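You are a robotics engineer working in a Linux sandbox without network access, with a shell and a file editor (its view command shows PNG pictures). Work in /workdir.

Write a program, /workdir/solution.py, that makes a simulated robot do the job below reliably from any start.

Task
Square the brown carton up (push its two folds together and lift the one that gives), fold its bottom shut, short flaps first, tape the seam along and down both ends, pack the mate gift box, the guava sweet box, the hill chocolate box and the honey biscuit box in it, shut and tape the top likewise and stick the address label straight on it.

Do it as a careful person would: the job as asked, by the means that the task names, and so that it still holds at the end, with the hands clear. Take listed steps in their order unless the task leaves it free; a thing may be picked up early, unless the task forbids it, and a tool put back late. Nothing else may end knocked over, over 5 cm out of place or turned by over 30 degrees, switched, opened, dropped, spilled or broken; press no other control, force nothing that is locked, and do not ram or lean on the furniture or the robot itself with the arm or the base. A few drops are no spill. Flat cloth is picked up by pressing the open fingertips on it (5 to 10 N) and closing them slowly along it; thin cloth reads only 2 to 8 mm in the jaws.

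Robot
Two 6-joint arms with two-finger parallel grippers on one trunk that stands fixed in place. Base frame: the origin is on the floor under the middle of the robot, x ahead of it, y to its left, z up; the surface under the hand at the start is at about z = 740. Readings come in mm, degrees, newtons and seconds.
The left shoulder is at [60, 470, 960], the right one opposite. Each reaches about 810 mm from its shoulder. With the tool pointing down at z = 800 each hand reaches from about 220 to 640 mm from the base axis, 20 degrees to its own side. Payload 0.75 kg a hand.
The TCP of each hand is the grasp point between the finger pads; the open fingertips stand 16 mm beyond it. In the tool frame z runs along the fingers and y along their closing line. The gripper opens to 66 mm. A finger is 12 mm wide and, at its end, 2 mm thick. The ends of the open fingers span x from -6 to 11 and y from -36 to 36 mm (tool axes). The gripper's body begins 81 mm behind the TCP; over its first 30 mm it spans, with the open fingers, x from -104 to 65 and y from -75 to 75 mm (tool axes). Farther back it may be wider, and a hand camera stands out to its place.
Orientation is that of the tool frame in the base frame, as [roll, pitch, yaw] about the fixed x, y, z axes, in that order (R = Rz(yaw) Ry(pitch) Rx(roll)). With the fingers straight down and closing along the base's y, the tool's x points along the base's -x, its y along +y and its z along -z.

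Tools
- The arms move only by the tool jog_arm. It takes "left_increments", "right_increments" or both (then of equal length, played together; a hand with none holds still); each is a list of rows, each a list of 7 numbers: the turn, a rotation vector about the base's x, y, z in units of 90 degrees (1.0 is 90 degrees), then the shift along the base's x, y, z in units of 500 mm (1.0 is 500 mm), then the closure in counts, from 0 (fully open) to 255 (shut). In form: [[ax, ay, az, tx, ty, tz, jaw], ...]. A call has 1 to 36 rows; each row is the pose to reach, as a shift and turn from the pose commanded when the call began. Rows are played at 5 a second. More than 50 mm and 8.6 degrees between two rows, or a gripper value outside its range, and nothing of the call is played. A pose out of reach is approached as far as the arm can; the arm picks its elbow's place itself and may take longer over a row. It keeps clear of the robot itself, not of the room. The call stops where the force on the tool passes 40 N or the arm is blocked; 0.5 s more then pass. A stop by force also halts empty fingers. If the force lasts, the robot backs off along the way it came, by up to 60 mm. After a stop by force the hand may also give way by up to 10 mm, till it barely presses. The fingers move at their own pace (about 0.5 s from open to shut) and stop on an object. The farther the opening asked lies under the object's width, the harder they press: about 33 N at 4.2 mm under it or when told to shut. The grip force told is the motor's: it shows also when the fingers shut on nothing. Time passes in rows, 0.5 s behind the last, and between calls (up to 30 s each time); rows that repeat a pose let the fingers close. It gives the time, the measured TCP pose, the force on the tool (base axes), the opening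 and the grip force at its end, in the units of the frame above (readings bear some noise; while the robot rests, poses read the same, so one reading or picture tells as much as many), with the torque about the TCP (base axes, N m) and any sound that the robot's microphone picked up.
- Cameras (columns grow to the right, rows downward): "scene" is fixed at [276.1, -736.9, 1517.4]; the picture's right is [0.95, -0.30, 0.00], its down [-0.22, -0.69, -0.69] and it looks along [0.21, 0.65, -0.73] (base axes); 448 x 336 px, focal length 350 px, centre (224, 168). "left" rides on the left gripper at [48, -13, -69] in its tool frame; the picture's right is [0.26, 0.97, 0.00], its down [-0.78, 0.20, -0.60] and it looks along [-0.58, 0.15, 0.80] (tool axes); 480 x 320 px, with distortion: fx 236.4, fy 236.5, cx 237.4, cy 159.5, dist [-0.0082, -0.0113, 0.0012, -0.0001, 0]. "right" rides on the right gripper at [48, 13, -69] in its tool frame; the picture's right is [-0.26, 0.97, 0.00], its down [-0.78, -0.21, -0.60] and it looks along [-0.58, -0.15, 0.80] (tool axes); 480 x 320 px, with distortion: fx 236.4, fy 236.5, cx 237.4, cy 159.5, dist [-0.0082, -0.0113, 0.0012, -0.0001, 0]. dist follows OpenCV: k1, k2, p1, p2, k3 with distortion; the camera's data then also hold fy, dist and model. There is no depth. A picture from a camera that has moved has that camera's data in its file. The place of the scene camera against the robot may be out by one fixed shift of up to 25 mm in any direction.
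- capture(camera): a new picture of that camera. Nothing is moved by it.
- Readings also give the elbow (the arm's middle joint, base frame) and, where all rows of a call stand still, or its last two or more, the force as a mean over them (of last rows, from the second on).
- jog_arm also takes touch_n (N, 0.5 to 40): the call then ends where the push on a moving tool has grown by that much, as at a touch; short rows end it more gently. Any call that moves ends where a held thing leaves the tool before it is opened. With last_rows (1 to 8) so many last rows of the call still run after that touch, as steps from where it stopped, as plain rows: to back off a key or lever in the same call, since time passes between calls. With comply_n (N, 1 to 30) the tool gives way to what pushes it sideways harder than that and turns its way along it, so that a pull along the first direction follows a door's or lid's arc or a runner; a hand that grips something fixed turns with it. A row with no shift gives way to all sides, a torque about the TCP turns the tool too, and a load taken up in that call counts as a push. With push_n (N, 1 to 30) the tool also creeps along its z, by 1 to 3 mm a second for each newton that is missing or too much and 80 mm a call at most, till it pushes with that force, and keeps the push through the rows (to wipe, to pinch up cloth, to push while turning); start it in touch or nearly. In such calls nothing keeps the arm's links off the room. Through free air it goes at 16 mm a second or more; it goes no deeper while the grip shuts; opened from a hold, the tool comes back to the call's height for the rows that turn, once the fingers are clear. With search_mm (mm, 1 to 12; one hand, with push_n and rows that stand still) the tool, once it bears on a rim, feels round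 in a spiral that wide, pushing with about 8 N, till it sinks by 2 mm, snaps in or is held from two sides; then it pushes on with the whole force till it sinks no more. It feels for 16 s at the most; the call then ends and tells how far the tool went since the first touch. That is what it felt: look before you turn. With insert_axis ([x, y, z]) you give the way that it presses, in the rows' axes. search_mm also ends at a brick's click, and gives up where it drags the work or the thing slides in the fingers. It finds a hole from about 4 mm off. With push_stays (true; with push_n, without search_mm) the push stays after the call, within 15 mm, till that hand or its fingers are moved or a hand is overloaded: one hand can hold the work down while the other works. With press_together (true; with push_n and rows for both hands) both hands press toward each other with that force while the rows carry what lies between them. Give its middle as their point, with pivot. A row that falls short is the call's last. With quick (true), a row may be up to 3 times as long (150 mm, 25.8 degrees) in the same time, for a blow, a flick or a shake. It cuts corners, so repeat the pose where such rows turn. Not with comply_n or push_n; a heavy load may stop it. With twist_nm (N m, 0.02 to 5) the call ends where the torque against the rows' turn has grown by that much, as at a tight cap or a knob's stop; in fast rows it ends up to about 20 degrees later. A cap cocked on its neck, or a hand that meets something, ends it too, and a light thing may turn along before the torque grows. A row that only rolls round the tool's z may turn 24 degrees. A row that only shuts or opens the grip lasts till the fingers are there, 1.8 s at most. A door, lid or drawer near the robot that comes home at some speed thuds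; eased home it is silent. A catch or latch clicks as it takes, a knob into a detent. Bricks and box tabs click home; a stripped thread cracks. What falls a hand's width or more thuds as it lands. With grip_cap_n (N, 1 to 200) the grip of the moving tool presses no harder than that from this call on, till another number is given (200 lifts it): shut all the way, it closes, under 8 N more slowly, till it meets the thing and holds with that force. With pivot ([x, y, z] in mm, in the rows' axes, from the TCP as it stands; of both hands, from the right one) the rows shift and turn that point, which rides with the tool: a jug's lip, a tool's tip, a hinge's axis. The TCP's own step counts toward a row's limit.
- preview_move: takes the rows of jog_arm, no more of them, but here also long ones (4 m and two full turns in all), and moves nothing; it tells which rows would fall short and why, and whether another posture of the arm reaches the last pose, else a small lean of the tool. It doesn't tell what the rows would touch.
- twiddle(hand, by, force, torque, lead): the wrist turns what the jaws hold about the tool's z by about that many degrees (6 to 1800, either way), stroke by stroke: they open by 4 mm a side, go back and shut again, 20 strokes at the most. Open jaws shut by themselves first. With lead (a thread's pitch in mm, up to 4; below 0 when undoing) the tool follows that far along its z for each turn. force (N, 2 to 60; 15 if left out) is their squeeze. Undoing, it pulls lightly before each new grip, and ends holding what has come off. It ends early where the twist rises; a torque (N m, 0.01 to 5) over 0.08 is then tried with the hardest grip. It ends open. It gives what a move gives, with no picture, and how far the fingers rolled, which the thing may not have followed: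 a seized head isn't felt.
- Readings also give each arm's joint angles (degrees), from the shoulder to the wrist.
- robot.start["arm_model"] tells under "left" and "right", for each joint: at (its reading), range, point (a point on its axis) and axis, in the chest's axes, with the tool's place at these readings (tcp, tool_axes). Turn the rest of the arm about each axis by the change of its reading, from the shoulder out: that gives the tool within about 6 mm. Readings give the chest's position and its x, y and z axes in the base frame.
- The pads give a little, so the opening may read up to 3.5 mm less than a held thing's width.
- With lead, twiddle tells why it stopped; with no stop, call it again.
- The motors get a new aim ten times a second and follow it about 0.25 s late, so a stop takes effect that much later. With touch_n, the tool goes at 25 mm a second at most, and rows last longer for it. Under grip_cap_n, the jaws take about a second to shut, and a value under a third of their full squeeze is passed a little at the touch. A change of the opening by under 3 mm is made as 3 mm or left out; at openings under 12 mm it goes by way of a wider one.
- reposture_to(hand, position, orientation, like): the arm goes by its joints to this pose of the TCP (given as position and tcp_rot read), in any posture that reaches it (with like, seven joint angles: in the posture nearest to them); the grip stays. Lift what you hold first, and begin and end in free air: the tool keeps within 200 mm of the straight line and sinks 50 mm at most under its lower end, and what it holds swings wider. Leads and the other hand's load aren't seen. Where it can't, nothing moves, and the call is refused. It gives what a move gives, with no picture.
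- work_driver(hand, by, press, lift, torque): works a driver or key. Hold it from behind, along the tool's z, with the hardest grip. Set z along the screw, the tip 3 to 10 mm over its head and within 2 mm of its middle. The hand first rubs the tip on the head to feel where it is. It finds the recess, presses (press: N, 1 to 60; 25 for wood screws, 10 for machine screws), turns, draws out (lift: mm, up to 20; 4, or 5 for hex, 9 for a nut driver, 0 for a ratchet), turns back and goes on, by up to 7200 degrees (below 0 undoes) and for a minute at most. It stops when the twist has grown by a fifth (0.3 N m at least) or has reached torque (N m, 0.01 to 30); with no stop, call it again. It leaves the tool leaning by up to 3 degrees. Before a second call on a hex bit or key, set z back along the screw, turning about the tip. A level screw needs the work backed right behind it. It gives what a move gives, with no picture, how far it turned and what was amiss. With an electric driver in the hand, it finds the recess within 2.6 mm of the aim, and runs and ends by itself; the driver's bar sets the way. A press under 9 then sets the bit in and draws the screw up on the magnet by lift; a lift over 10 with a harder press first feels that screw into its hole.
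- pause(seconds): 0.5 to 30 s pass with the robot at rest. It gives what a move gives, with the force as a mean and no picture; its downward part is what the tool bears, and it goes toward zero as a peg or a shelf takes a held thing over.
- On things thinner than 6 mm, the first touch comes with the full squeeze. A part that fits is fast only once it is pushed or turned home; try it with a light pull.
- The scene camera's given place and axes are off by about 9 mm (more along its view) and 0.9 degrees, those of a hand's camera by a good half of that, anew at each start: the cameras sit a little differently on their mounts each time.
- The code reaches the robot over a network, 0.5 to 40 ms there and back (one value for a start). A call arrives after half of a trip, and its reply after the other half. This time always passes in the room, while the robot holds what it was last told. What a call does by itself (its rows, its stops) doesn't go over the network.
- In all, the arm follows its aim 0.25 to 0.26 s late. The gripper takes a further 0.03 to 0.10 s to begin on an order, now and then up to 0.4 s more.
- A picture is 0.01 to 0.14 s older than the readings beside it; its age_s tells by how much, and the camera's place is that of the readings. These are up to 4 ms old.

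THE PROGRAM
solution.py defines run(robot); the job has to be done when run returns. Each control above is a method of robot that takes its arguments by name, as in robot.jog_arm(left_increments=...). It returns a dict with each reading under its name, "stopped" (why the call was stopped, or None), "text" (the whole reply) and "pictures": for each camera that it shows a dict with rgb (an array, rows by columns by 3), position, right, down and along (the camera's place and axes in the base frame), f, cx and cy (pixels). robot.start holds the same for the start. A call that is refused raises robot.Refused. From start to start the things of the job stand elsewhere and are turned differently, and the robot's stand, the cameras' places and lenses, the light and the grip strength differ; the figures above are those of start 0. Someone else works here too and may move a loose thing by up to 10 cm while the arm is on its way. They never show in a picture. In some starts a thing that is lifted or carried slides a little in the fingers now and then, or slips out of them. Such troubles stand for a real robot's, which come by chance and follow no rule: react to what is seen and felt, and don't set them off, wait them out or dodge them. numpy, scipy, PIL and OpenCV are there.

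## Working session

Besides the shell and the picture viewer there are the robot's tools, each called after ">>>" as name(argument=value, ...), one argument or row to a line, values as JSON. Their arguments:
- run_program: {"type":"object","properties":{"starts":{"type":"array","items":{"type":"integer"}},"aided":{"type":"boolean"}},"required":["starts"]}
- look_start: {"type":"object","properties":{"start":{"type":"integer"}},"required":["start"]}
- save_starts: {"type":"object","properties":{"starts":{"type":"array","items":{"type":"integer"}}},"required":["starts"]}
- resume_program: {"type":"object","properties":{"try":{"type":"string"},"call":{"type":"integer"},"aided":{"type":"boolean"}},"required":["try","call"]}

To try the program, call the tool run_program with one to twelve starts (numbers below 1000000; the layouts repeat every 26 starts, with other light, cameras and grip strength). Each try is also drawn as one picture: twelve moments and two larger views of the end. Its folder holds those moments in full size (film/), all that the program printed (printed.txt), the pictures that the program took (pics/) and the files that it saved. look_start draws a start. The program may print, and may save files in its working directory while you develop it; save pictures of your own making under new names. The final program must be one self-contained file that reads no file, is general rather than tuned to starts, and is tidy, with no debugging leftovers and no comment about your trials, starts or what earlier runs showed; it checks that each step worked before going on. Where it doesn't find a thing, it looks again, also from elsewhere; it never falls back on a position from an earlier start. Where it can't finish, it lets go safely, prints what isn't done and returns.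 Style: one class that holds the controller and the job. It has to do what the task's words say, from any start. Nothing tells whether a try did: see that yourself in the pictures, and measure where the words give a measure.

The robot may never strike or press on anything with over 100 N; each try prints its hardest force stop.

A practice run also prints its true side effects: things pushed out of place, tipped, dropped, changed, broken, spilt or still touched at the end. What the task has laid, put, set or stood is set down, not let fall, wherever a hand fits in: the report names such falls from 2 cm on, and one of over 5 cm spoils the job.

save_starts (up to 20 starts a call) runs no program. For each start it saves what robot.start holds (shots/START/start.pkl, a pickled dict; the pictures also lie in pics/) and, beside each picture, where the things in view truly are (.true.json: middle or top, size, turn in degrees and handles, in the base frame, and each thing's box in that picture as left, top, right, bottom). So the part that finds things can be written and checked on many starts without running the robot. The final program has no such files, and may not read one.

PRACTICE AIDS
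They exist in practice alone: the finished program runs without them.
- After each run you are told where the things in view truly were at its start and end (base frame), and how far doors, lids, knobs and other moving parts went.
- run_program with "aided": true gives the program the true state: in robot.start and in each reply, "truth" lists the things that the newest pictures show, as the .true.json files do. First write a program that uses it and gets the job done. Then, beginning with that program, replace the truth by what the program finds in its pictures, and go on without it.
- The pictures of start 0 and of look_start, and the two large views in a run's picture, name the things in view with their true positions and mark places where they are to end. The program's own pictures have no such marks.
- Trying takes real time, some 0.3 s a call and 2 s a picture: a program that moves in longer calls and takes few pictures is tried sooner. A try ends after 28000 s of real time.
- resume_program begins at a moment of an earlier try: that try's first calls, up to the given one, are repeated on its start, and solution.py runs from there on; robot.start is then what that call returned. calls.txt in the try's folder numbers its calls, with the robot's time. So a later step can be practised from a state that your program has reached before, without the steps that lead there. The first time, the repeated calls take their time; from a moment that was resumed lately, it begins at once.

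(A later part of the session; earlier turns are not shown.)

View /workdir/view/x.png

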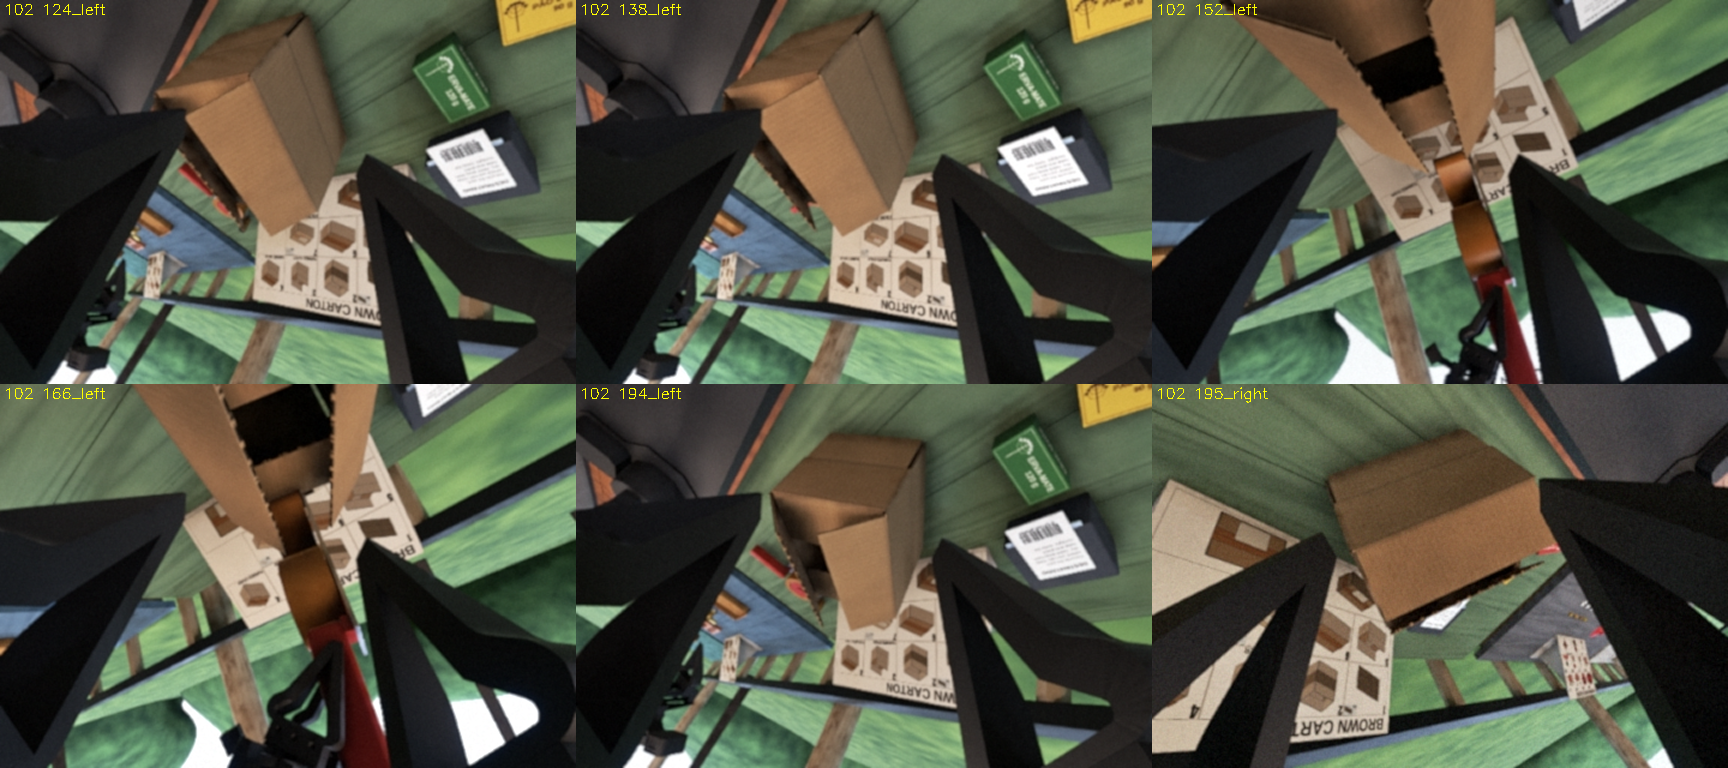

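View /workdir/runs/128_start102/film.png

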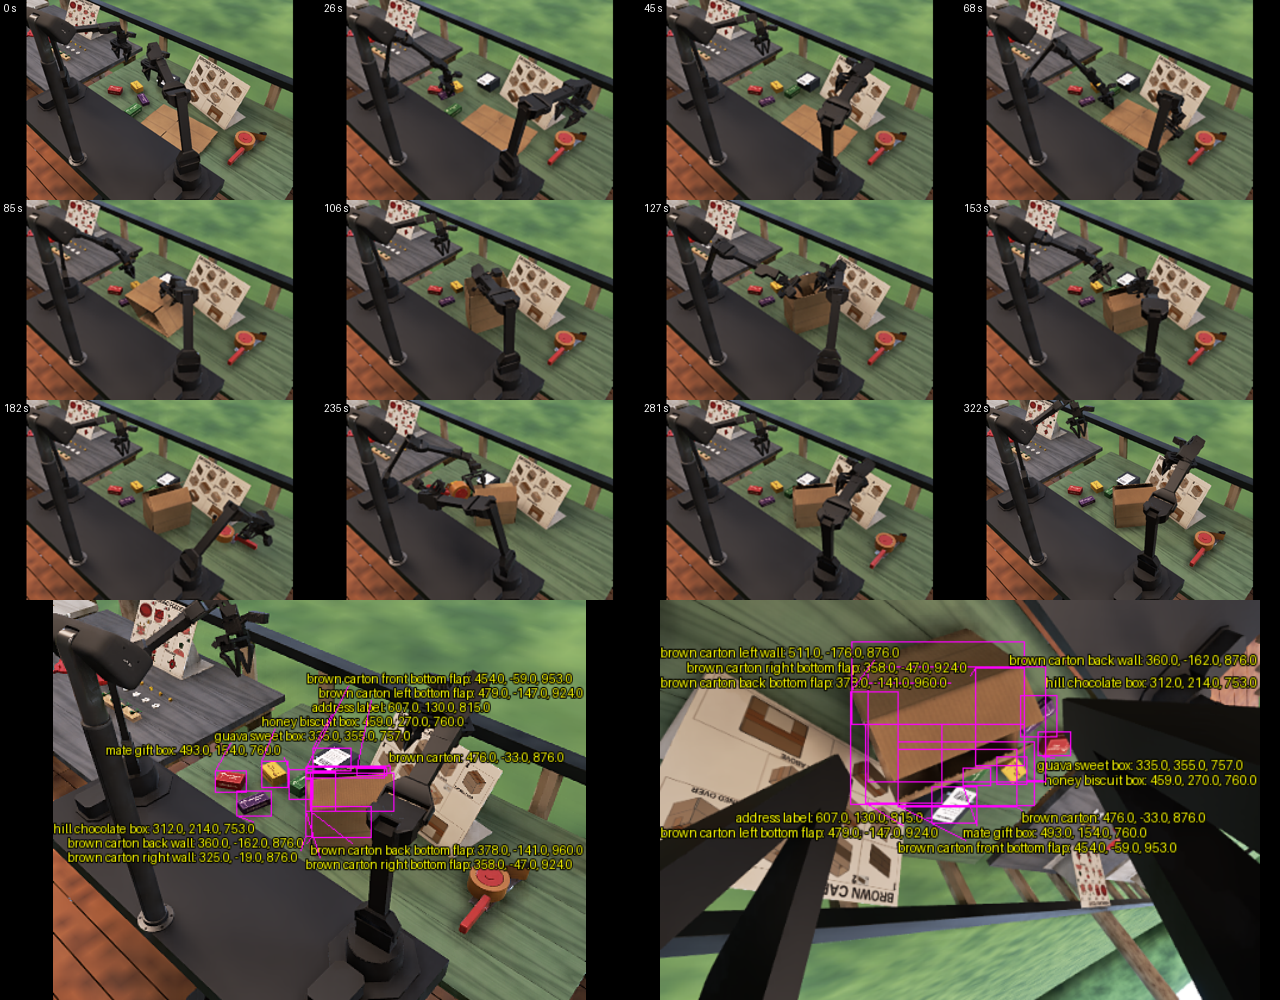

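```bash
cd /workdir; cat t125.py; echo ------; cat stage_all.py; echo ------; cat homes.py; echo -----; cat runs/128_start102/pics/124_left.json; ls runs | tail -60 | tr '\n' ' '
```

```text
import sys,pickle,glob,time; sys.path.insert(0,'/workdir')
import numpy as np, cv2
from homes import *
def fresh(run):
    j=load(glob.glob(run+'/ck00.pkl')[0])
    j.cells=np.stack(np.broadcast_arrays(*np.mgrid[140:800:CELL, -920:520:CELL], TABLE), -1)
    vs=[]
    for f in sorted(glob.glob(run+'/v*.pkl'))[:10]:
        d=pickle.load(open(f,'rb')); vs.append(j.view_of(d['hand'],d['shot'],d['joints'],d['pose']))
    j.now=dict(j.now); t=time.time(); j.study(vs)
    o=load(run+'/ck01.pkl')
    print(run,'%.1fs'%(time.time()-t),j.flat-o.flat,j.gun-o.gun,j.label-o.label,len(j.boxes),len(o.boxes),j.cells[j.tabletop][:,1].min())
    return j
if __name__=='__main__':
  j=fresh('runs/105_start34')
  vs=[]
  for n in (433,435,437,439,441,443):
    d=pickle.load(open('runs/125_start34/v%03d.pkl'%n,'rb')); vs.append(j.view_of(d['hand'],d['shot'],d['joints'],d['pose']))
    print(n,j.seek_gun(vs,j.cells[...,1]<0),j.gun)
------
import sys; sys.path.insert(0,"/workdir")
from devrun import *
def run(robot):
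    main(robot)
------
import sys,glob,pickle,numpy as np
sys.path.insert(0,'/workdir')
import job
from job import *
np.set_printoptions(precision=0,suppress=True,linewidth=200)
states={}
for f in sorted(glob.glob('runs/1[01][0-9]_start*/ck06.pkl')):
    s=int(f.split('start')[1].split('/')[0]); states[s%26]=f
def load(f):
    n,st=pickle.load(open(f,'rb')); j=CartonJob.__new__(CartonJob); j.__dict__.update(st); return j
if __name__=='__main__':
  for k in sorted(states):
    j=load(states[k]); 
    if len(j.gun)==3: continue
    j.gun_home=j.gun; spot=j.gun_spot()
    laying = (290, 150, 0), (275, 150, 35), (238, 150, 35), (195, 30, 35), (168, 0, 30), (80, 0, 12), (5, 0, 0)
    r=[[round(leeway(RIGHT,j.on_butt(spot,e,up,0,*rest))) for up,*rest in laying] for e in (1,-1)]
    c=[round(min(clearance(j.body(RIGHT,j.on_butt(spot,e,up,0,*rest)),j.blocks('table','gun')) for up,*rest in laying)) for e in (1,-1)]
    print(k,states[k][5:17],j.gun,spot,r,c)
  print(j.obstacles.keys())
-----
{"position": [296.9, 269.8, 1174.8], "right": [0.6902, 0.6158, -0.3801], "down": [0.6534, -0.3045, 0.693], "along": [0.3111, -0.7267, -0.6125], "f": 236.4, "cx": 237.4, "cy": 159.5, "fy": 236.5, "dist": [-0.0082, -0.0113, 0.0012, -0.0001, 0], "model": "radial", "age_s": 0.028}110_start53 111_start53 112_start53 113_start53 114_start53 115_start53 116_start53 117_start53 118_start53 119_start71 119_start72 119_start73 119_start74 119_start75 119_start76 119_start77 119_start78 119_start79 119_start80 119_start81 119_start82 120_start83 120_start84 120_start85 120_start86 120_start87 120_start88 120_start89 120_start90 120_start91 120_start92 120_start93 120_start94 121_start34 122_start34 123_start34 124_start34 125_start34 126_start95 126_start96 126_start97 126_start98 127_start30 127_start32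 127_start43 127_start44 127_start45 127_start48 128_start100 128_start101 128_start102 128_start103 128_start104 128_start105 128_start106 128_start107 128_start108 128_start109 128_start110 128_start99 
```

```bash
cd /workdir; cat src/d_start.py
```

```text
    # Finding the things

    def survey(self):
        """Finds everything on the table, and learns from these pictures how the arms' readings err."""
        stations = {LEFT: [((290, 260, 1200), (430, 130), 0), ((300, 90, 1120), (400, -110), 60),
                           ((440, 200, 1110), (430, -20), -55), ((330, 330, 1130), (430, 260), -20),
                           ((340, 290, 1130), (270, 250), 0)],
                    RIGHT: [((290, -340, 1220), (430, -270), 0), ((400, -480, 1130), (410, -300), 55),
                            ((330, -190, 1130), (410, -230), -60), ((370, -540, 1130), (460, -520), 10),
                            ((360, -520, 1130), (290, -540), 10)]}
        views = []
        for station in zip(*stations.values()):
            self.travel({h: [watching(h, vec(*eye), vec(*target, TABLE), roll)]
                         for h, (eye, target, roll) in zip(HANDS, station)})
            views += [self.look(h) for h in HANDS]
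        self.study(views)

    def study(self, views):
        x, y = self.cells[..., 0], self.cells[..., 1]
        place, score = self.scan(views[1::2], 'card', 10, (410, 270), range(-135, -44, 5), x > 220)
        if score < .3:
            raise RuntimeError('the flat carton is not to be seen')
        guess = place - 205 * heading(place[2])
        self.flat, _, agree = self.fit(views, lambda v: [('card', flat_shape(*v))], guess, (50, 50, 10),
                                       (32, 20, 12, 6, 4), calibrate=True)
        if agree < .5:
            raise RuntimeError('the flat carton does not look as it should')
        table = cv2.morphologyEx((self.floor_map(views, 'table', 0) > .3).astype(np.uint8), cv2.MORPH_OPEN, np.ones((7, 7)))
        self.tabletop = cv2.fillConvexPoly(np.zeros_like(table), cv2.convexHull(cv2.findNonZero(table)), 1) > 0
        found = {name: self.seek_box(name, views, y > place[1]) for name in BOXES}
        found = {name: box for name, box in found.items() if box is not None}

        def model(v):
            return [('card', flat_shape(*v[:3]))] + [(BOXES[name][0], faces(*block((*w[:2], TABLE), w[2], BOXES[name][1])))
                                                     for name, w in zip(found, v[3:].reshape(-1, 3))]

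        guess = np.r_[self.flat, np.ravel([(*box.foot[:2], box.yaw) for box in found.values()])]
        values = self.fit(views, model, guess, (50, 50, 10) * (len(found) + 1), (6, 4, 3), calibrate=True)[0]
        self.flat = values[:3]
        for name, w in zip(found, values[3:].reshape(-1, 3)):
            self.note_box(name, box_at(BOXES[name][1], *w))
        self.seek_label(views)
        self.seek_gun(views, y < place[1])
        self.floor = self.floor_map(views, 'table', 0) > 0
        for box in found.values():
            self.floor |= np.hypot(x - box.foot[0], y - box.foot[1]) < 75
        self.floor &= self.tabletop
        self.keep_free = self.body(LEFT, self.at_folds(*self.flat_spot(-90))[LEFT])
        self.goal = {h: self.corrected(h, self.aim[h], 1) for h in HANDS}

    def seek_box(self, name, views, region=True, expected=None):
        """Looks for a box: where it is expected, else anywhere, lying flat, on its side or propped up."""
        colour, flat = BOXES[name]

        def guesses():
            if expected:
                yield expected, 0
            for size, ways in ((flat, [(0, 0, 0, 0)]), ((flat[0], flat[2], flat[1]), [(.12, 0, 0, 0)]),
                               (flat, [(.2, 36, 0, 0), (.2, 24, 0, 28), (.2, 24, 0, -28), (.2, 14, 32, 0), (.2, 14, -32, 0)])):
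                place, score = self.scan(views, colour, size[2] + ways[0][1] / 2, size[:2], range(0, 180, 10), self.tabletop & region)
                for handicap, up, *tilt in ways if score > .4 else ():
                    yield box_at(size, *place, TABLE + up, *tilt), handicap

        best = None, .62
        for box, handicap in guesses():
            leeways = ((20, 20, 12, 10, 12, 12), (24, 14, 8, 4, 3)) if box.foot[2] > TABLE else ((20, 20, 1.5, 10, .1, .1), (14, 8, 4, 3))
            (x, y, z, yaw, *tilt), doubt, agree = self.fit(views, lambda v: [(colour, faces(*askew(box.size, *v)))],
                                                           (*box.foot, box.yaw, box.roll, box.pitch), *leeways, play=3)
            if agree - handicap > best[1] and doubt[:2].max() < 6:
                best = box_at(box.size, x, y, yaw, *((z, *tilt) if z > TABLE + 8 else ())), agree - handicap
            if best[1] > .78:
                break
        return best[0]

    def note_box(self, name, box):
        self.boxes[name], self.obstacles[name] = box, block(box.foot, box.yaw, box.size)

    def see_boxes(self, views):
        """Notes the boxes that have been moved since they were last seen."""
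        for name in set(self.boxes) - set(self.packed):
            box = self.seek_box(name, views, self.cells[..., 1] > -200, self.boxes[name])
            if box and norm(box.foot - self.boxes[name].foot) > 12:
                self.note_box(name, box)

    def seek_label(self, views):
        """Looks for the label on its feeder; its yaw points from its free end into the feeder."""
        place, score = self.scan(views, 'white', LABEL_HEIGHT, LABEL, range(-60, 61, 6),
                                 self.tabletop & (self.cells[..., 1] > self.flat[1] - 60))
        if score < .4:
            return False
        self.label = self.fit(views, lambda v: [('white', faces(*block((*v[:2], TABLE), v[2], (*LABEL, LABEL_HEIGHT)))[:1])],
                              place, (20, 20, 10), (8, 4, 3))[0]
        self.note_label()
        return True

    def note_label(self):
        foot, yaw = vec(*self.label[:2], TABLE), self.label[2]
        self.obstacles['feeder'] = block(foot + 26 * heading(yaw), yaw, (122, 120, LABEL_HEIGHT + 1))
        self.obstacles['label'] = block(foot + (LABEL_HEIGHT - 4) * Z, yaw, (*LABEL, 8))

    def seek_gun(self, views, region):
        """Looks for the tape gun on the table by its red handle; the roll tells which way round it lies."""
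        handle, score = self.scan(views, 'red', 42, (116, 24), range(-90, 90, 6), self.tabletop & region)
        if score < .35:
            return False
        roll = np.maximum(self.floor_map(views, 'red', 56), self.floor_map(views, 'orange', 52)).clip(0) * self.tabletop

        def roll_seen(place):
            return roll[np.linalg.norm(self.cells[..., :2] - on_gun(HUB, *place)[:2], axis=2) < 52].sum() * CELL ** 2

        guess = max(((*on_gun(vec(93, 17, 0), *handle[:2], yaw, side)[:2], yaw, side)
                     for yaw in (handle[2], handle[2] + 180) for side in (1, -1)), key=roll_seen)
        values, _, agree = self.fit(views, lambda v: [('red', gun_shape(*v, guess[3]))], guess[:3], (25, 25, 10), (16, 8, 4, 3))
        if agree < .55 or roll_seen(guess) < 700:
            return False
        self.note_gun(vec(*values, guess[3]))
        return True

    def note_gun(self, place):
        self.gun, self.obstacles['gun'] = place, block((*place[:2], TABLE), place[2], (307, 125, 58))

    def search(self, hand, what, seek, near):
        """Looks from further and further places round `near` until seek(views) succeeds."""
        views = []
        for offset in (0, 0), (0, 160), (0, -160), (130, 0), (-130, -60), (-130, 120):
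            target = vec(*(near[:2] + offset), TABLE)
            toward = unit((SHOULDER[hand] - target) * (1, 1, 0))
            poses = [watching(hand, target + toward * back + Z * 400, target) for back in range(40, 400, 40)]
            poses = [p for p in poses if leeway(hand, p) > 5]
            if poses:
                self.repose(hand, poses[0], False)
                views.append(self.look(hand))
                if seek(views):
                    return
        raise RuntimeError(f'the {what} is not to be seen')

    # The boxes

    def box_grip(self, box, end, lean, offset=0, tilt=0):
        """The open jaws astride a box, with the camera toward one of its ends."""
        way = heading(box.yaw) * end
        height = max(box.size[2] - 18, 6 + OPEN / 2 * sin(abs(tilt)))
        return tips_at(box.foot + way * offset + Z * height, turn(way * (tilt + end * box.roll)) @ leaning(way, (way, lean)), OPEN)

    def free_grip(self, hand, blocks, *grip, tilts=(0, 9, -9, 17, -17)):
        """Such a grip that the hand can reach, tilted sideways as little as it must be; else None."""
        for tilt in tilts:
            pose = self.box_grip(*grip, tilt)
            if (all(leeway(hand, p) > 3 for p in (pose, backed(pose, 50), raised(pose)))
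                    and all(clearance(self.body(hand, p), blocks) > 4 for p in (pose, backed(pose, 50)))):
                return pose
        return None

    def packing_ends(self, name, box):
        """The ends of a box with which the left hand can take it as it must for packing."""
        blocks = self.blocks(name, 'table', 'carton') + [block((*PACK_SPOT[:2], TABLE), PACK_SPOT[2], (200, 265, 195))]
        return [end for end in (1, -1) if box.foot[2] == TABLE and self.free_grip(LEFT, blocks, box, end, *STACKS[name][1:])]

    def well_placed(self, name, box):
        shape = block(box.foot, box.yaw, box.size)
        return (faces(*shape)[..., 1].min() > max(105, self.flat[1] + 60) and clearance(self.keep_free, [shape]) > 14
                and bool(self.packing_ends(name, box)))

    def box_grips(self, hand, blocks, box):
        return [(end, lean) for lean in (0, 15, -15, 28, -25, 38) for end in (1, -1) if self.free_grip(hand, blocks, box, end, lean, 0)]

    def room_round(self, box, blocks, floor):
        """The least gap between a box and the blocks; below zero also if it is not wholly on the given cells."""
        points = box.foot + 10 * Z + BOX_POINTS * box.size @ turn(Z * box.yaw).T
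        cells = np.round((points - self.cells[0, 0])[:, :2] / CELL).astype(int)
        return clearance(points, blocks) if floor[tuple(np.clip(cells, 0, np.array(floor.shape) - 1).T)].all() else -1

    def parking_plan(self, name, hand, suits, span):
        """A grip on a box, a free spot in a span of y that suits it, and the pose there."""
        box, blocks = self.boxes[name], self.blocks(name, 'table')
        grips = self.box_grips(hand, blocks, box)[:3]
        floor = cv2.erode(self.floor.astype(np.uint8), np.ones((7, 7)))
        spots = sorted(itertools.product(range(240, 640, 15), range(*span, 15), range(0, 180, 15)),
                       key=lambda s: s[1] + .5 * abs(s[0] - 340) + .4 * abs(s[2] - 90))
        for gap, (x, y, yaw) in itertools.product((34, 24), spots if grips else ()):
            spot = box_at(box.size, x, y, yaw)
            if norm((spot.foot - SHOULDER[hand])[:2]) > 720 or self.room_round(spot, blocks, floor) < gap:
                continue
            for (end, lean), way in itertools.product(grips, (1, -1)) if suits(spot) else ():
                if place := self.free_grip(hand, blocks, spot, way, lean, 0, tilts=[0] if hand == LEFT else (0, 12, -12)):
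                    return end, lean, spot, shifted(place, 0, 0)
        return None

    def find_box(self, name, hand=LEFT):
        def seek(views):
            box = self.seek_box(name, views, self.cells[..., 1] > -330)
            if box:
                self.note_box(name, box)
            return box

        self.search(hand, name, seek, self.boxes[name].foot if name in self.boxes else vec(400, 150, TABLE))

    def take_box(self, hand, name, end, lean, offset=0):
        """Looks closely at a box and grips it. Returns False if it has to be planned anew."""
        box, blocks = self.boxes[name], self.blocks(name, 'table')
        grip = self.free_grip(hand, blocks, box, end, lean, offset) or self.box_grip(box, end, lean, offset)
        stations = [shifted(backed(grip, back), grip[1][:, 0] * aside + up * Z) for back, aside, up in ((105, 22, 0), (75, 0, 0), (40, 0, 45))]
        self.travel({hand: [max(stations, key=lambda p: min(leeway(hand, p), clearance(self.body(hand, p), blocks) - 5, 3))]})
        seen = self.seek_box(name, [self.look(hand)], np.linalg.norm(self.cells - box.foot, axis=2) < 150, box)
        if not seen:
            self.find_box(name, hand)
            return False
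        self.note_box(name, seen)
        if norm(seen.foot - box.foot) > 14 or abs(wrap(seen.yaw - box.yaw)) > 10 or seen.size != box.size:
            return False
        twist = turn(Z * (seen.yaw - box.yaw))
        grip = seen.foot + twist @ (grip[0] - box.foot), twist @ grip[1], OPEN
        self.go(hand, backed(grip, 36))
        self.settle([hand])
        self.go(hand, grip, step=15)
        if self.lag(hand) @ grip[1][:, 2] < 9:
            self.grip([hand], 0, grip_cap_n=14)
            if self.holds(hand, box.size[1] + 2, 7):
                upright = self.box_grip(seen, end, lean, offset)
                corners = faces(*self.obstacles.pop(name)).reshape(-1, 3)
                self.load[hand] = (corners - upright[0]) @ upright[1]
                return True
        self.go(hand, grip, backed(grip, 70), step=20, grip_cap_n=200)
        return False

    def carried(self, hand, name, stop):
        """Whether the box is still in the hand; if not, it is looked for where it fell."""
        if not stop and self.holds(hand, self.boxes[name].size[1] + 2, 7):
            return True
        self.load[hand] = np.zeros((0, 3))
        self.boxes[name] = box_at(self.boxes[name].size, *self.tips(hand)[:2], 0)
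        self.go(hand, backed(self.goal[hand], 40, OPEN), grip_cap_n=200)
        self.find_box(name, hand)
        return False

    def put_box(self, hand):
        self.grip([hand], OPEN, grip_cap_n=200)
        self.load[hand] = np.zeros((0, 3))

    def park(self, name, relay):
        """Tries to move a box out of the carton's way or, as a relay, to where the left hand reaches it well.

        Returns False if there is no way to."""
        def handy(spot):
            return any(self.free_grip(LEFT, self.blocks(name, 'table'), spot, end, 0, 0) for end in (1, -1))

        hand = RIGHT if relay else LEFT
        plan = (self.parking_plan(name, hand, handy, (-90, 200)) if relay else
                self.parking_plan(name, hand, lambda spot: self.well_placed(name, spot), (150, 460)))
        if not plan:
            return False
        end, lean, spot, place = plan
        other = LEFT if relay else RIGHT
        if relay or self.goal[RIGHT][0][1] > -250:
            self.travel({other: [shifted(self.resting(other), -SIDE[other] * 120 * Y)]})
        if self.take_box(hand, name, end, lean):
            stop = self.travel({hand: [raised(self.goal[hand]), raised(place)]}, step=55, swing=14, hold=0)
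            if self.carried(hand, name, stop) and self.carried(hand, name, self.go(hand, shifted(place, -2 * Z), step=20)):
                self.put_box(hand)
                self.go(hand, backed(place, 60, OPEN))
                self.note_box(name, spot)
        return True

    def drag_box(self, name):
        """Draws a box that the jaws cannot get round into the open, with a fingertip on its top.

        Returns False if there is no need or no way to."""
        box, blocks = self.boxes[name], self.blocks(name, 'table')

        def spot(way, distance):
            return box_at(box.size, *(box.foot + way * distance)[:2], box.yaw, box.foot[2])

        def on_box(way, side, distance, up):
            tool = leaning(side * np.cross(Z, way), (way, 15))
            return tips_at(spot(way, distance).foot + (box.size[2] + up) * Z, tool, OPEN, np.sign(tool[:, 1] @ -way))

        def room(way, side, distance):
            poses = [on_box(way, side, *place) for place in itertools.product((0, distance / 2, distance), (0, 60))]
            if (min(min(leeway(LEFT, p), clearance(self.body(LEFT, p), blocks)) for p in poses) < 4
                    or min(self.room_round(spot(way, d), blocks, self.tabletop) for d in range(20, distance, 15)) < 2):
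                return 0
            end = spot(way, distance - 15)
            return bool(self.box_grips(LEFT, blocks, end)) * self.room_round(end, blocks, self.tabletop) / (distance + 50)

        if self.box_grips(LEFT, blocks, box):
            return False
        way, side, distance = max(itertools.product(map(heading, range(0, 360, 20)), (1, -1), (55, 85, 120)), key=lambda plan: room(*plan))
        if room(way, side, distance) <= 0:
            return False
        self.travel({LEFT: [on_box(way, side, 0, 60)]})
        self.go(LEFT, on_box(way, side, 0, 8), step=20, hold=1)
        self.feel_down([LEFT])
        press = self.pose(LEFT)[0][2] - on_box(way, side, 0, 7)[0][2]
        self.go(LEFT, on_box(way, side, 0, press), on_box(way, side, distance + 8, press), step=12, hold=1)
        self.go(LEFT, on_box(way, side, distance, 60))
        self.note_box(name, spot(way, distance))
        self.find_box(name)
        return True

    def make_room(self):
        """Moves the boxes that lie where the carton will be worked on; returns whether there were any to move."""
        for name in BOXES:
            if name not in self.boxes:
                self.find_box(name)
        for moves in range(14):
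            astray = sorted((n for n in BOXES if not self.well_placed(n, self.boxes[n])), key=lambda n: -self.boxes[n].foot[1])
            if not (any(self.park(name, relay) for relay in (False, True) for name in astray) or any(map(self.drag_box, astray))):
                break
        if min(box.foot[1] for box in self.boxes.values()) < 120:
            raise RuntimeError('a box is in the way and cannot be moved')
        return moves > 0
```

```bash
cd /workdir; cat devrun.py; echo; sed -n 1,400p runs/127_start30/log.txt | cut -c1-260 | grep -n -i -E "see_carton|flap|lay_tape|sight" | head -40; ls -d runs/*/log.txt | wc -l
```

```text
"""development wrapper: logging, checkpoints, resume"""
import sys,os,time,pickle,glob,traceback,re
sys.path.insert(0,'/workdir')
import numpy as np, cv2
import job
from job import *
np.set_printoptions(precision=1,suppress=True,linewidth=220)
LOG=open('log.txt','w'); REC=open('rec.pkl','wb')
def log(*a): print(*a,file=LOG,flush=True)
def say(*a): print(*a); log(*a)
class Link:
    more=None
    def __init__(s,robot,n=0): s.r=robot; s.start=robot.start; s.Refused=robot.Refused; s.n=n; s.truth={}; s.wall={}; s.fresh={}; s.note(robot.start)
    def note(s,r):
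        s.fresh={t['name']:t for t in r.get('truth') or []}; s.truth.update(s.fresh)
    def __getattr__(s,name):
        def call(**kw):
            t=time.time(); r=getattr(s.r,name)(**kw); s.n+=1; s.wall[name]=s.wall.get(name,0)+time.time()-t; s.note(r); return r
        return call
    def brief(s):
        f=s.fresh; out=[]
        for k in ('brown carton','brown carton back wall'):
            if k in f: out.append('%s %s %s %s'%(k[13:] or 'front',f[k]['centre'],f[k].get('yaw',''),f[k].get('tilt','')))
        out+=['%s %.0f'%(''.join(w[0] for w in n.split()[2:]),t['now']) for n,t in sorted(f.items()) if 'now' in t]
        if s.more: out+=['%s %s %s %s'%(k.split()[0],f[k]['centre'],f[k].get('yaw',''),f[k].get('tilt','')) for k in f if re.search(s.more,k)]
        return ' '.join(out)
def where():
    return '>'.join('%s:%d'%(f.name,f.lineno) for f in traceback.extract_stack() if f.filename.endswith('job.py') and f.name not in('go','move','grip','send','run'))[-60:]
class Dev(CartonJob):
    watch=()
    def send(self,rows,**o):
        r=super().send(rows,**o); w=where()
        extra=[l for l in self.now['text'].split('\n') if not l.startswith(('left_','right_','chest','time_s','left joints','right joints','stops so far','truth'))]
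        log('#%d t%.0f %s rows %d'%(self.robot.n,self.now['time_s'],w,max(map(len,rows.values()))),*['| %s tips %s lag %s F %s w %.1f q %s'%(h[0],self.tips(h),self.lag(h),self.force(h),self.read(h)[2],self.joints(h).round().astype(int)) for h in rows],[e[:150] for e in extra] or '')
        if any(re.search(k,w) for k in self.watch): self.peek()
        elif self.robot.fresh and not w.startswith(('survey','make_room')): log('      T',self.robot.brief(),self.gunlog())
        for h in rows: pickle.dump((h,self.robot.n,self.command[h],self.joints(h),self.now[h+'_force'],self.now[h+'_moment'],r),REC); REC.flush()
        return r
    def peek(self,cam='scene'):
        P=self.robot.capture(camera=cam)['pictures'][cam]; cv2.imwrite('p%03d.png'%self.robot.n,P['rgb'][...,::-1]); log('      P%d'%self.robot.n,self.robot.brief(),self.gunlog())
    def gunlog(self):
        T=self.robot.truth; g=self.robot.fresh.get('red tape gun')
        if not g or not len(self.load[RIGHT]) or self.gun_home is None or self.carton is None: return ''
        F=self.pose(RIGHT)[1]@GUN_SAG.T; o=self.pose(RIGHT)[0]-F@GUN_GRIP; gy=F[:,1]; gc=vec(*g['centre'])
        for _ in range(4): gx=unit(gc-vec(*g['handles'][0])-17*gy); gy=unit(gy-gx*(gx@gy))
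        b=heading(self.carton.place[2]+wrap(T['brown carton']['yaw']+90-self.carton.place[2],180)); a=np.cross(Z,b); c=(vec(*T['brown carton']['centre'])+vec(*T['brown carton back wall']['centre']))/2; c[2]=self.carton.rim+2
        B=np.array([a,b,Z]); tilt=lambda x:yaw_of((-x@a,-x[2]))
        return 'roller %s tilt %.0f skew %s read %s %.0f'%(B@(gc+141.5*gx-50.5*gy-c),tilt(gx),57.3*(B@np.cross(gx,gy))[::2],B@(o+F@ROLLER-c),tilt(F[:,0]))
    def taped(self,view,a,b):
        r=super().taped(view,a,b); log('   taped %.2f'%r,view.n); return r
    def sight_gun(self,f):
        r=super().sight_gun(f); log('   sighted: aim aside %.0f carton aside %.0f swing was %.1f'%(*r,self.gun_swing)); return r
    def roll(self,*a,**k):
        r=super().roll(*a,**k)
        if self.gunwatch or 'red tape gun' not in self.robot.fresh: self.peek('right')
        log('      M %.2f w %.1f ff %.0f'%(vec(*self.now['right_moment'])@self.frame()[2],self.read(RIGHT)[2],self.now['right_finger_force'])); return r
    gunwatch=False
    def view_of(self,hand,shot,joints,pose):
        pickle.dump(dict(hand=hand,shot=shot,joints=joints,pose=pose,truth=self.robot.fresh,fault=self.fault,tint=dict(self.table_tint)),open('v%03d.pkl'%self.robot.n,'wb'))
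        v=super().view_of(hand,shot,joints,pose); v.n=self.robot.n; log('#%d look'%v.n,hand,where(),self.robot.brief()); return v
    def fit(self,views,model,guess,*a,**k):
        r=super().fit(views,model,guess,*a,**k); log('   fit',where(),vec(*guess),'->',r[0],'sd',r[1],'agree %.2f'%r[2])
        for v in views:
            if not hasattr(v,'im'): v.im=cv2.resize(np.uint8(v.rgb[...,::-1]),None,fx=1.5,fy=1.5)
            if len(views)>2 and (len(guess)<7 and k.get('calibrate') or len(guess)==4): continue
            for c,F in model(r[0]): cv2.polylines(v.im,[np.int32(np.clip(q*1.5+.25,-3000,3000)*8) for q in self.project(v,F)],True,(255,255,0) if r[2]>.6 else (255,0,255),1,cv2.LINE_AA,3)
            cv2.imwrite('f%03d.png'%v.n,v.im)
        return r
def startno(): return int(os.getcwd().split('start')[-1])
def main(robot,src=None,first=0,last=99,watch=(),cls=Dev,extra=None,skip=()):
    """src: run whose checkpoint before step `first` is taken up"""
    link=Link(robot); j=cls(link); j.watch=watch
    if src is not None:
        n,state=pickle.load(open(glob.glob('/workdir/runs/%03d_start%d/ck%02d.pkl'%(src,startno(),first))[0],'rb')); j.__dict__.update(state); link.n=n; j.watch=watch
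        if len(j.gun)==3: j.gun=np.r_[j.gun,1]; j.obstacles['stand']=block((0,0,0),0,(376,1230,833))
    t0=time.time(); steps=j.plan()
    def check(k):
        pickle.dump((link.n,{a:b for a,b in j.__dict__.items() if a!='robot'}|{'now':{a:b for a,b in j.now.items() if a not in('pictures','truth')}}),open('ck%02d.pkl'%k,'wb'))
    try:
        for k in range(first,min(last+1,len(steps))):
            if k in skip: continue
            check(k); link.more={1:'box',2:'box',8:'box',12:'address'}.get(k); say('== step %d %s: call %d, sim %.0f, wall %.0f'%(k,steps[k][0],link.n,j.now['time_s'],time.time()-t0)); steps[k][1]()
        check(k+1); say('== end: call %d, sim %.0f, wall %.0f'%(link.n,j.now['time_s'],time.time()-t0),{a:round(b) for a,b in link.wall.items()})
        if extra: extra(j)
    except Exception as e:
        say('FAILED at call',link.n,traceback.format_exc()[-700:]); j.peek()
    return j
def middle(robot,src,step,n,cls=Dev,watch=()):
    """state of checkpoint `step`, but the arms as they are now"""
    link=Link(robot,n); j=cls(link)
    state=pickle.load(open(glob.glob('/workdir/runs/%03d_start%d/ck%02d.pkl'%(src,startno(),step))[0],'rb'))[1]
    j.__dict__.update({k:v for k,v in state.items() if k not in('now','goal','lead','aim','command','drift','owed','unsure','load')}); j.watch=watch
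    if len(j.gun)==3: j.gun=np.r_[j.gun,1]; j.obstacles['stand']=block((0,0,0),0,(376,1230,833))
    for h in HANDS: j.take_up(h,j.command[h])
    j.unsure=set(HANDS)
    return j
def guarded(j,f):
    try: f(); say('== done: call',j.robot.n)
    except Exception: say('FAILED at call',j.robot.n,traceback.format_exc()[-700:]); j.peek()
def injaw(j):
    """handle point and butt of the gun in tool axes, and the gun's angle there"""
    g=j.robot.fresh.get('red tape gun')
    if not g: j.peek('right'); g=j.robot.fresh.get('red tape gun')
    if not g: return 'unseen'
    p,R,w=j.pose(RIGHT); c=(vec(*g['centre'])-p)@R; h=(vec(*g['handles'][0])-p)@R; d=c-h
    return 'handle %s centre %s ang %.0f w %.1f ff %.0f g(tool) %s'%(h,c,yaw_of((d[2],-d[0])),w,j.now['right_finger_force'],-10*R[2])

210:   fit stand_up:1270>see_carton:1284>find_card:1056 [364.  -90.   69.  -18.2   0.    0.    0.    0. ] -> [363.7 -88.3  66.6 -17.1   0.    2.   -6.7  -0.4] sd [1.  0.6 0.4 0.7 8.  1.7 6.4 3.7] agree 0.66
211:   fit stand_up:1270>see_carton:1284>find_card:1056 [372.  -90.   67.  -18.2   0.    0.    0.    0. ] -> [363.2 -88.2  66.5 -17.2   0.    1.7  -6.1  -0.5] sd [1.  0.6 0.4 0.7 8.  1.7 6.7 4.7] agree 0.67
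212:== step 4 fold the short bottom flaps: call 111, sim 154, wall 529
213:#112 t156 <lambda>:1943>fold_short_flaps:1343>travel:539 rows 6 | l tips [ 253.8  -37.6 1032.3] lag [0.4 1.6 1.7] F [-5.9 10.1 -4. ] w 65.7 q [ 61  35  44  19  96 -65] | r tips [ 456.6 -159.  1034.9] lag [ 1.4  2.3 -0. ] F [-5.6 -5.  -2.5] w 65.7 q [ 36  17  7
215:#113 t158 <lambda>:1943>fold_short_flaps:1344 rows 3 | l tips [245.9 -49.2 984.5] lag [-2.3  0.8  4.4] F [ 2.1 -2.8  3.3] w 65.7 q [ 63  35  53  19  86 -66] | r tips [ 467.  -146.1  989.2] lag [ 0.3  0.1 -0.3] F [ 0.2 -0.2  2.5] w 65.7 q [ 36  20  75   9  68 -
217:#114 t159 <lambda>:1943>fold_short_flaps:1345 rows 1 | l tips [244.7 -49.4 984.4] lag [-1.2  1.   4.6] F [ 0.7 -1.1  2. ] w 2.7 q [ 63  35  53  19  86 -66] | r tips [ 466.8 -147.8  986.6] lag [0.3 1.6 2.3] F [-2.5 -2.6  0.6] w 2.7 q [ 36  20  75   8  69 -13] 
219:#115 t162 <lambda>:1943>fold_short_flaps:1353 rows 9 | l tips [254.3 -52.3 985.4] lag [ 1.2 -1.1  3.5] F [ 2.2 -4.2 -1.4] w 2.7 q [ 64  33  55  13  82 -46] | r tips [ 479.3 -148.3  987.4] lag [ 0.6 -0.6  1.6] F [-8.7 -3.9 -3.5] w 2.7 q [ 33  24  69  15  73 -36
221:#116 t163 :1943>fold_short_flaps:1355>wipe_short_flaps:1360>follow:469 rows 2 | l tips [263.6 -59.2 988. ] lag [3.3 0.7 0.2] F [-5.9  9.6 -1.7] w 12.9 q [ 65  34  53  11  81 -48] | r tips [ 469.9 -146.9  987.5] lag [-2.2  3.1  0.7] F [-6.2 -5.6 -2.2] w 12.9 q 
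223:#117 t164 :1943>fold_short_flaps:1355>wipe_short_flaps:1360>follow:469 rows 2 | l tips [272.1 -65.1 985.7] lag [5.6 2.1 1. ] F [-1.6 -2.5  5.1] w 18.6 q [ 65  34  54   8  78 -48] | r tips [ 462.7 -142.9  987.4] lag [-5.6  3.6 -0.8] F [-4.2 -5.4 -2.8] w 18.6 q 
225:#118 t164 :1943>fold_short_flaps:1355>wipe_short_flaps:1360>follow:469 rows 2 | l tips [279.  -70.7 983.7] lag [8.6 3.4 0.7] F [-2.7 -1.9  4.4] w 24.7 q [ 66  34  54   5  75 -48] | r tips [ 453.  -139.1  985.7] lag [-5.9  4.2 -1.4] F [-1.2 -4.1 -1.6] w 25.1 q 
227:#119 t165 :1943>fold_short_flaps:1355>wipe_short_flaps:1360>follow:469 rows 2 | l tips [288.9 -76.5 981.1] lag [ 9.7  4.4 -0.7] F [-0.8 -8.9  4. ] w 30.8 q [ 67  33  57   0  70 -48] | r tips [ 440.4 -133.9  981.4] lag [-4.2  3.8 -1.1] F [-0.4 -5.6 -0.3] w 31.2
229:#120 t166 :1943>fold_short_flaps:1355>wipe_short_flaps:1360>follow:469 rows 2 | l tips [304.  -78.6 975.1] lag [ 5.2  1.9 -1.1] F [-1.2 -8.6  4.5] w 37.2 q [ 67  32  60  -5  64 -46] | r tips [ 428.7 -129.4  974.4] lag [-3.2  3.8 -0.5] F [-1.5 -5.1  0.5] w 37.2
231:#121 t167 :1943>fold_short_flaps:1355>wipe_short_flaps:1360>follow:469 rows 2 | l tips [317.4 -79.1 968.3] lag [ 0.1 -1.2 -3.6] F [-2.4 -4.9  5.2] w 41.0 q [ 68  31  66 -13  56 -41] | r tips [ 422.3 -125.5  966.5] lag [-4.9  3.6 -2.1] F [-1.4 -8.5  2.2] w 41.0
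233:#122 t168 :1943>fold_short_flaps:1355>wipe_short_flaps:1360>follow:469 rows 2 | l tips [329.3 -79.1 954.7] lag [-9.8 -1.9 -3.7] F [ 0.3 -6.9  4.1] w 36.1 q [ 70  30  73 -26  48 -31] | r tips [ 410.6 -117.6  951.7] lag [ 4.8 -3.6 -0.8] F [-5.4 -6.4  2.3] w 36.5
235:#123 t169 :1943>fold_short_flaps:1355>wipe_short_flaps:1360>follow:469 rows 2 | l tips [330.  -76.2 938.4] lag [-13.3  -3.6  -3.4] F [ 2.1 -7.   3.3] w 27.4 q [ 72  30  81 -44  41 -13] | r tips [ 406.9 -112.6  932.8] lag [ 11.2 -10.    2. ] F [-8.1 -5.2  1.2] 
237:#124 t170 :1943>fold_short_flaps:1355>wipe_short_flaps:1360>follow:469 rows 2 | l tips [325.6 -72.4 919.4] lag [-12.9  -5.5   3. ] F [ 2.9 -2.1  4.6] w 18.6 q [ 73  30  83 -48  40  -9] | r tips [ 410.9 -113.7  922.6] lag [ 11.  -10.7  -0.3] F [-12.5  -3.9   2.
239:== step 5 fold the long bottom flaps: call 124, sim 170, wall 598
240:#125 t173 <lambda>:1944>fold_long_flaps:1413>trap_short_flaps:1388 rows 10 | l tips [303.2 -72.4 918. ] lag [-2.6 -0.4 -4.1] F [ 3.1 -6.3  1. ] w 0.0 q [ 76  29  86 -50  41  -6] | r tips [372.1 -90.9 904.2] lag [-0.6  1.1 -0.2] F [6.1 6.3 0.5] w 65.7 q [ 45  2
242:#126 t177 <lambda>:1944>fold_long_flaps:1413>trap_short_flaps:1391 rows 15 | l tips [ 313.5   15.7 1040.3] lag [-1.1 -2.7  3.3] F [ 0.4 -0.7  3. ] w 0.0 q [  37   19  102   94   71 -147] 
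244:#127 t180 <lambda>:1944>fold_long_flaps:1413>trap_short_flaps:1394 rows 14 | l tips [284.5 -49.7 993.3] lag [  4.8   4.5 -16.3] F [-0.9 -0.6  4.9] w 0.0 q [  48   23  101   97   54 -149] 
246:#128 t181 <lambda>:1944>fold_long_flaps:1413>trap_short_flaps:1394 rows 2 | l tips [282.7 -59.2 980.4] lag [  2.8   2.8 -16.8] F [-3.7  5.9  6.7] w 0.0 q [  51   22  100   95   47 -146] 
248:#129 t185 <lambda>:1944>fold_long_flaps:1413>trap_short_flaps:1397 rows 16 | r tips [ 357.8 -160.4 1041.9] lag [-0.6 -1.2  2.9] F [ 5.  4. -1.] w 0.0 q [  27   -9  139  127   47 -138] 
250:#130 t190 <lambda>:1944>fold_long_flaps:1414 rows 21 | l tips [ 289.5  -45.7 1032.7] lag [-0.   0.7  5.7] F [ 0.2 -1.2 -3.4] w 0.0 q [  48   18   97   88   53 -136] | r tips [ 384.9 -104.3  986.9] lag [-3.2  0.1 -8.7] F [-2.3 -2.2  4.9] w 0.0 q [  35    4  130
252:#131 t195 <lambda>:1944>fold_long_flaps:1415 rows 22 | r tips [ 380.6 -104.1 1034.3] lag [ 0.8 -0.2  5.3] F [-0.5  1.3 -4.9] w 0.0 q [  35   -3  125  115   31 -123] 
254:#132 t197 <lambda>:1944>fold_long_flaps:1417>overview:1042>travel:539 rows 7 | l tips [ 326.9  190.5 1113.4] lag [-0.4 -2.   4.3] F [-0.5 -0.4 -3.7] w 66.1 q [ 32  -3  85  26  90 -26] | r tips [ 325.5 -333.6 1108.4] lag [ 2.  -1.1  3.3] F [-0.6  1.5 -3.3] w 65
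256:#133 look left <lambda>:1944>fold_long_flaps:1417>overview:1043>look:573 front [411.0, -11.0, 876.0] 155.0 90 back wall [332.0, -166.0, 876.0]   bbf 46 btf 2 bw 92 fbf 46 ftf 1 lbf 89 lw 88 rbf 89 rw 88
257:#134 look right <lambda>:1944>fold_long_flaps:1417>overview:1043>look:573 front [411.0, -11.0, 876.0] 155.0 90 back wall [332.0, -166.0, 876.0]   bbf 46 btf 2 bw 92 fbf 46 ftf 1 lbf 89 lw 88 rbf 89 rw 88
258:   fit old_long_flaps:1417>overview:1044>see_boxes:808>seek_box:794 [285. 165. 740.  90.   0.   0.] -> [285. 165. 740.  90.   0.   0.] sd [20.  20.   1.5 10.   0.1  0.1] agree 0.00
259:   fit old_long_flaps:1417>overview:1044>see_boxes:808>seek_box:794 [615. 180. 740. 120.   0.   0.] -> [614.8 183.4 739.9 120.2   0.   -0. ] sd [1.4 0.7 1.4 1.5 0.1 0.1] agree 1.00
260:   fit old_long_flaps:1417>overview:1044>see_boxes:808>seek_box:794 [345. 300. 740.  90.   0.   0.] -> [345. 300. 740.  90.   0.   0.] sd [20.  20.   1.5 10.   0.1  0.1] agree 0.00
261:   fit old_long_flaps:1417>overview:1044>see_boxes:808>seek_box:794 [510. 195. 740. 105.   0.   0.] -> [510.  199.1 739.5 105.7  -0.   -0. ] sd [1.  0.9 1.5 1.1 0.1 0.1] agree 0.81
262:   fit da>:1944>fold_long_flaps:1417>see_carton:1284>find_card:1056 [368.  -91.7  65.    0.   88.   88.   50.   50. ] -> [371.  -89.2  63.5   0.9  88.   88.   44.7  44.5] sd [0.7 0.7 0.5 0.7 8.  8.  0.6 1.3] agree 0.60
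263:   fit da>:1944>fold_long_flaps:1417>see_carton:1284>find_card:1056 [376.  -91.7  67.    0.   88.   88.   50.   50. ] -> [370.9 -88.9  63.6   1.3  88.   88.   44.8  43.7] sd [0.7 0.7 0.5 0.7 8.  8.  0.6 1.4] agree 0.58
264:   fit da>:1944>fold_long_flaps:1417>see_carton:1284>find_card:1056 [368.  -91.7  65.    0.   55.   55.    0.    0. ] -> [371.1 -89.5  62.7   1.   55.   55.    0.1  -0.8] sd [0.7 0.7 0.5 0.7 8.  8.  8.  2.7] agree 0.51
265:   fit da>:1944>fold_long_flaps:1417>see_carton:1284>find_card:1056 [376.  -91.7  67.    0.   55.   55.    0.    0. ] -> [371.3 -88.7  63.6   0.9  55.   45.3   0.1  38.7] sd [0.7 0.7 0.6 0.7 8.  1.9 8.  1.6] agree 0.50
266:   fit da>:1944>fold_long_flaps:1417>see_carton:1284>find_card:1056 [368.  -91.7  65.    0.   88.   88.   50.    0. ] -> [371.2 -89.7  62.9   1.2  88.   88.   44.5  -1.1] sd [0.7 0.7 0.5 0.6 8.  8.  0.6 7.8] agree 0.58
267:   fit da>:1944>fold_long_flaps:1417>see_carton:1284>find_card:1056 [376.  -91.7  67.    0.   88.   88.   50.    0. ] -> [371.3 -88.4  63.8   1.   88.   88.   45.1  39.9] sd [0.7 0.7 0.5 0.7 8.  8.  0.6 1.2] agree 0.58
268:   fit da>:1944>fold_long_flaps:1417>see_carton:1284>find_card:1056 [368.  -91.7  65.    0.   88.   88.    0.   50. ] -> [370.8 -89.   63.4   1.2  88.   88.    0.1  44.4] sd [0.7 0.7 0.5 0.7 8.  8.  8.  1.3] agree 0.52
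269:   fit da>:1944>fold_long_flaps:1417>see_carton:1284>find_card:1056 [376.  -91.7  67.    0.   88.   88.    0.   50. ] -> [371.3 -89.1  64.1   0.4  88.   88.    0.1  43.5] sd [0.7 0.7 0.6 0.7 8.  8.  8.  1.4] agree 0.54
303:#152 t231 mbda>:1945>tape:1763>lay_tape:1719>bring_gun:1599>travel:539 rows 43 | r tips [ 510.3 -145.1 1148.3] lag [-0.7 -0.1 12.5] F [ -8.6  -5.9 -10.1] w 21.7 q [ 32  14  62  13  65 -36] | l tips [ 259.4  -14.9 1073.1] lag [-0.6  1.3  1.2] F [-0.2  4.3  0.2]
150
```

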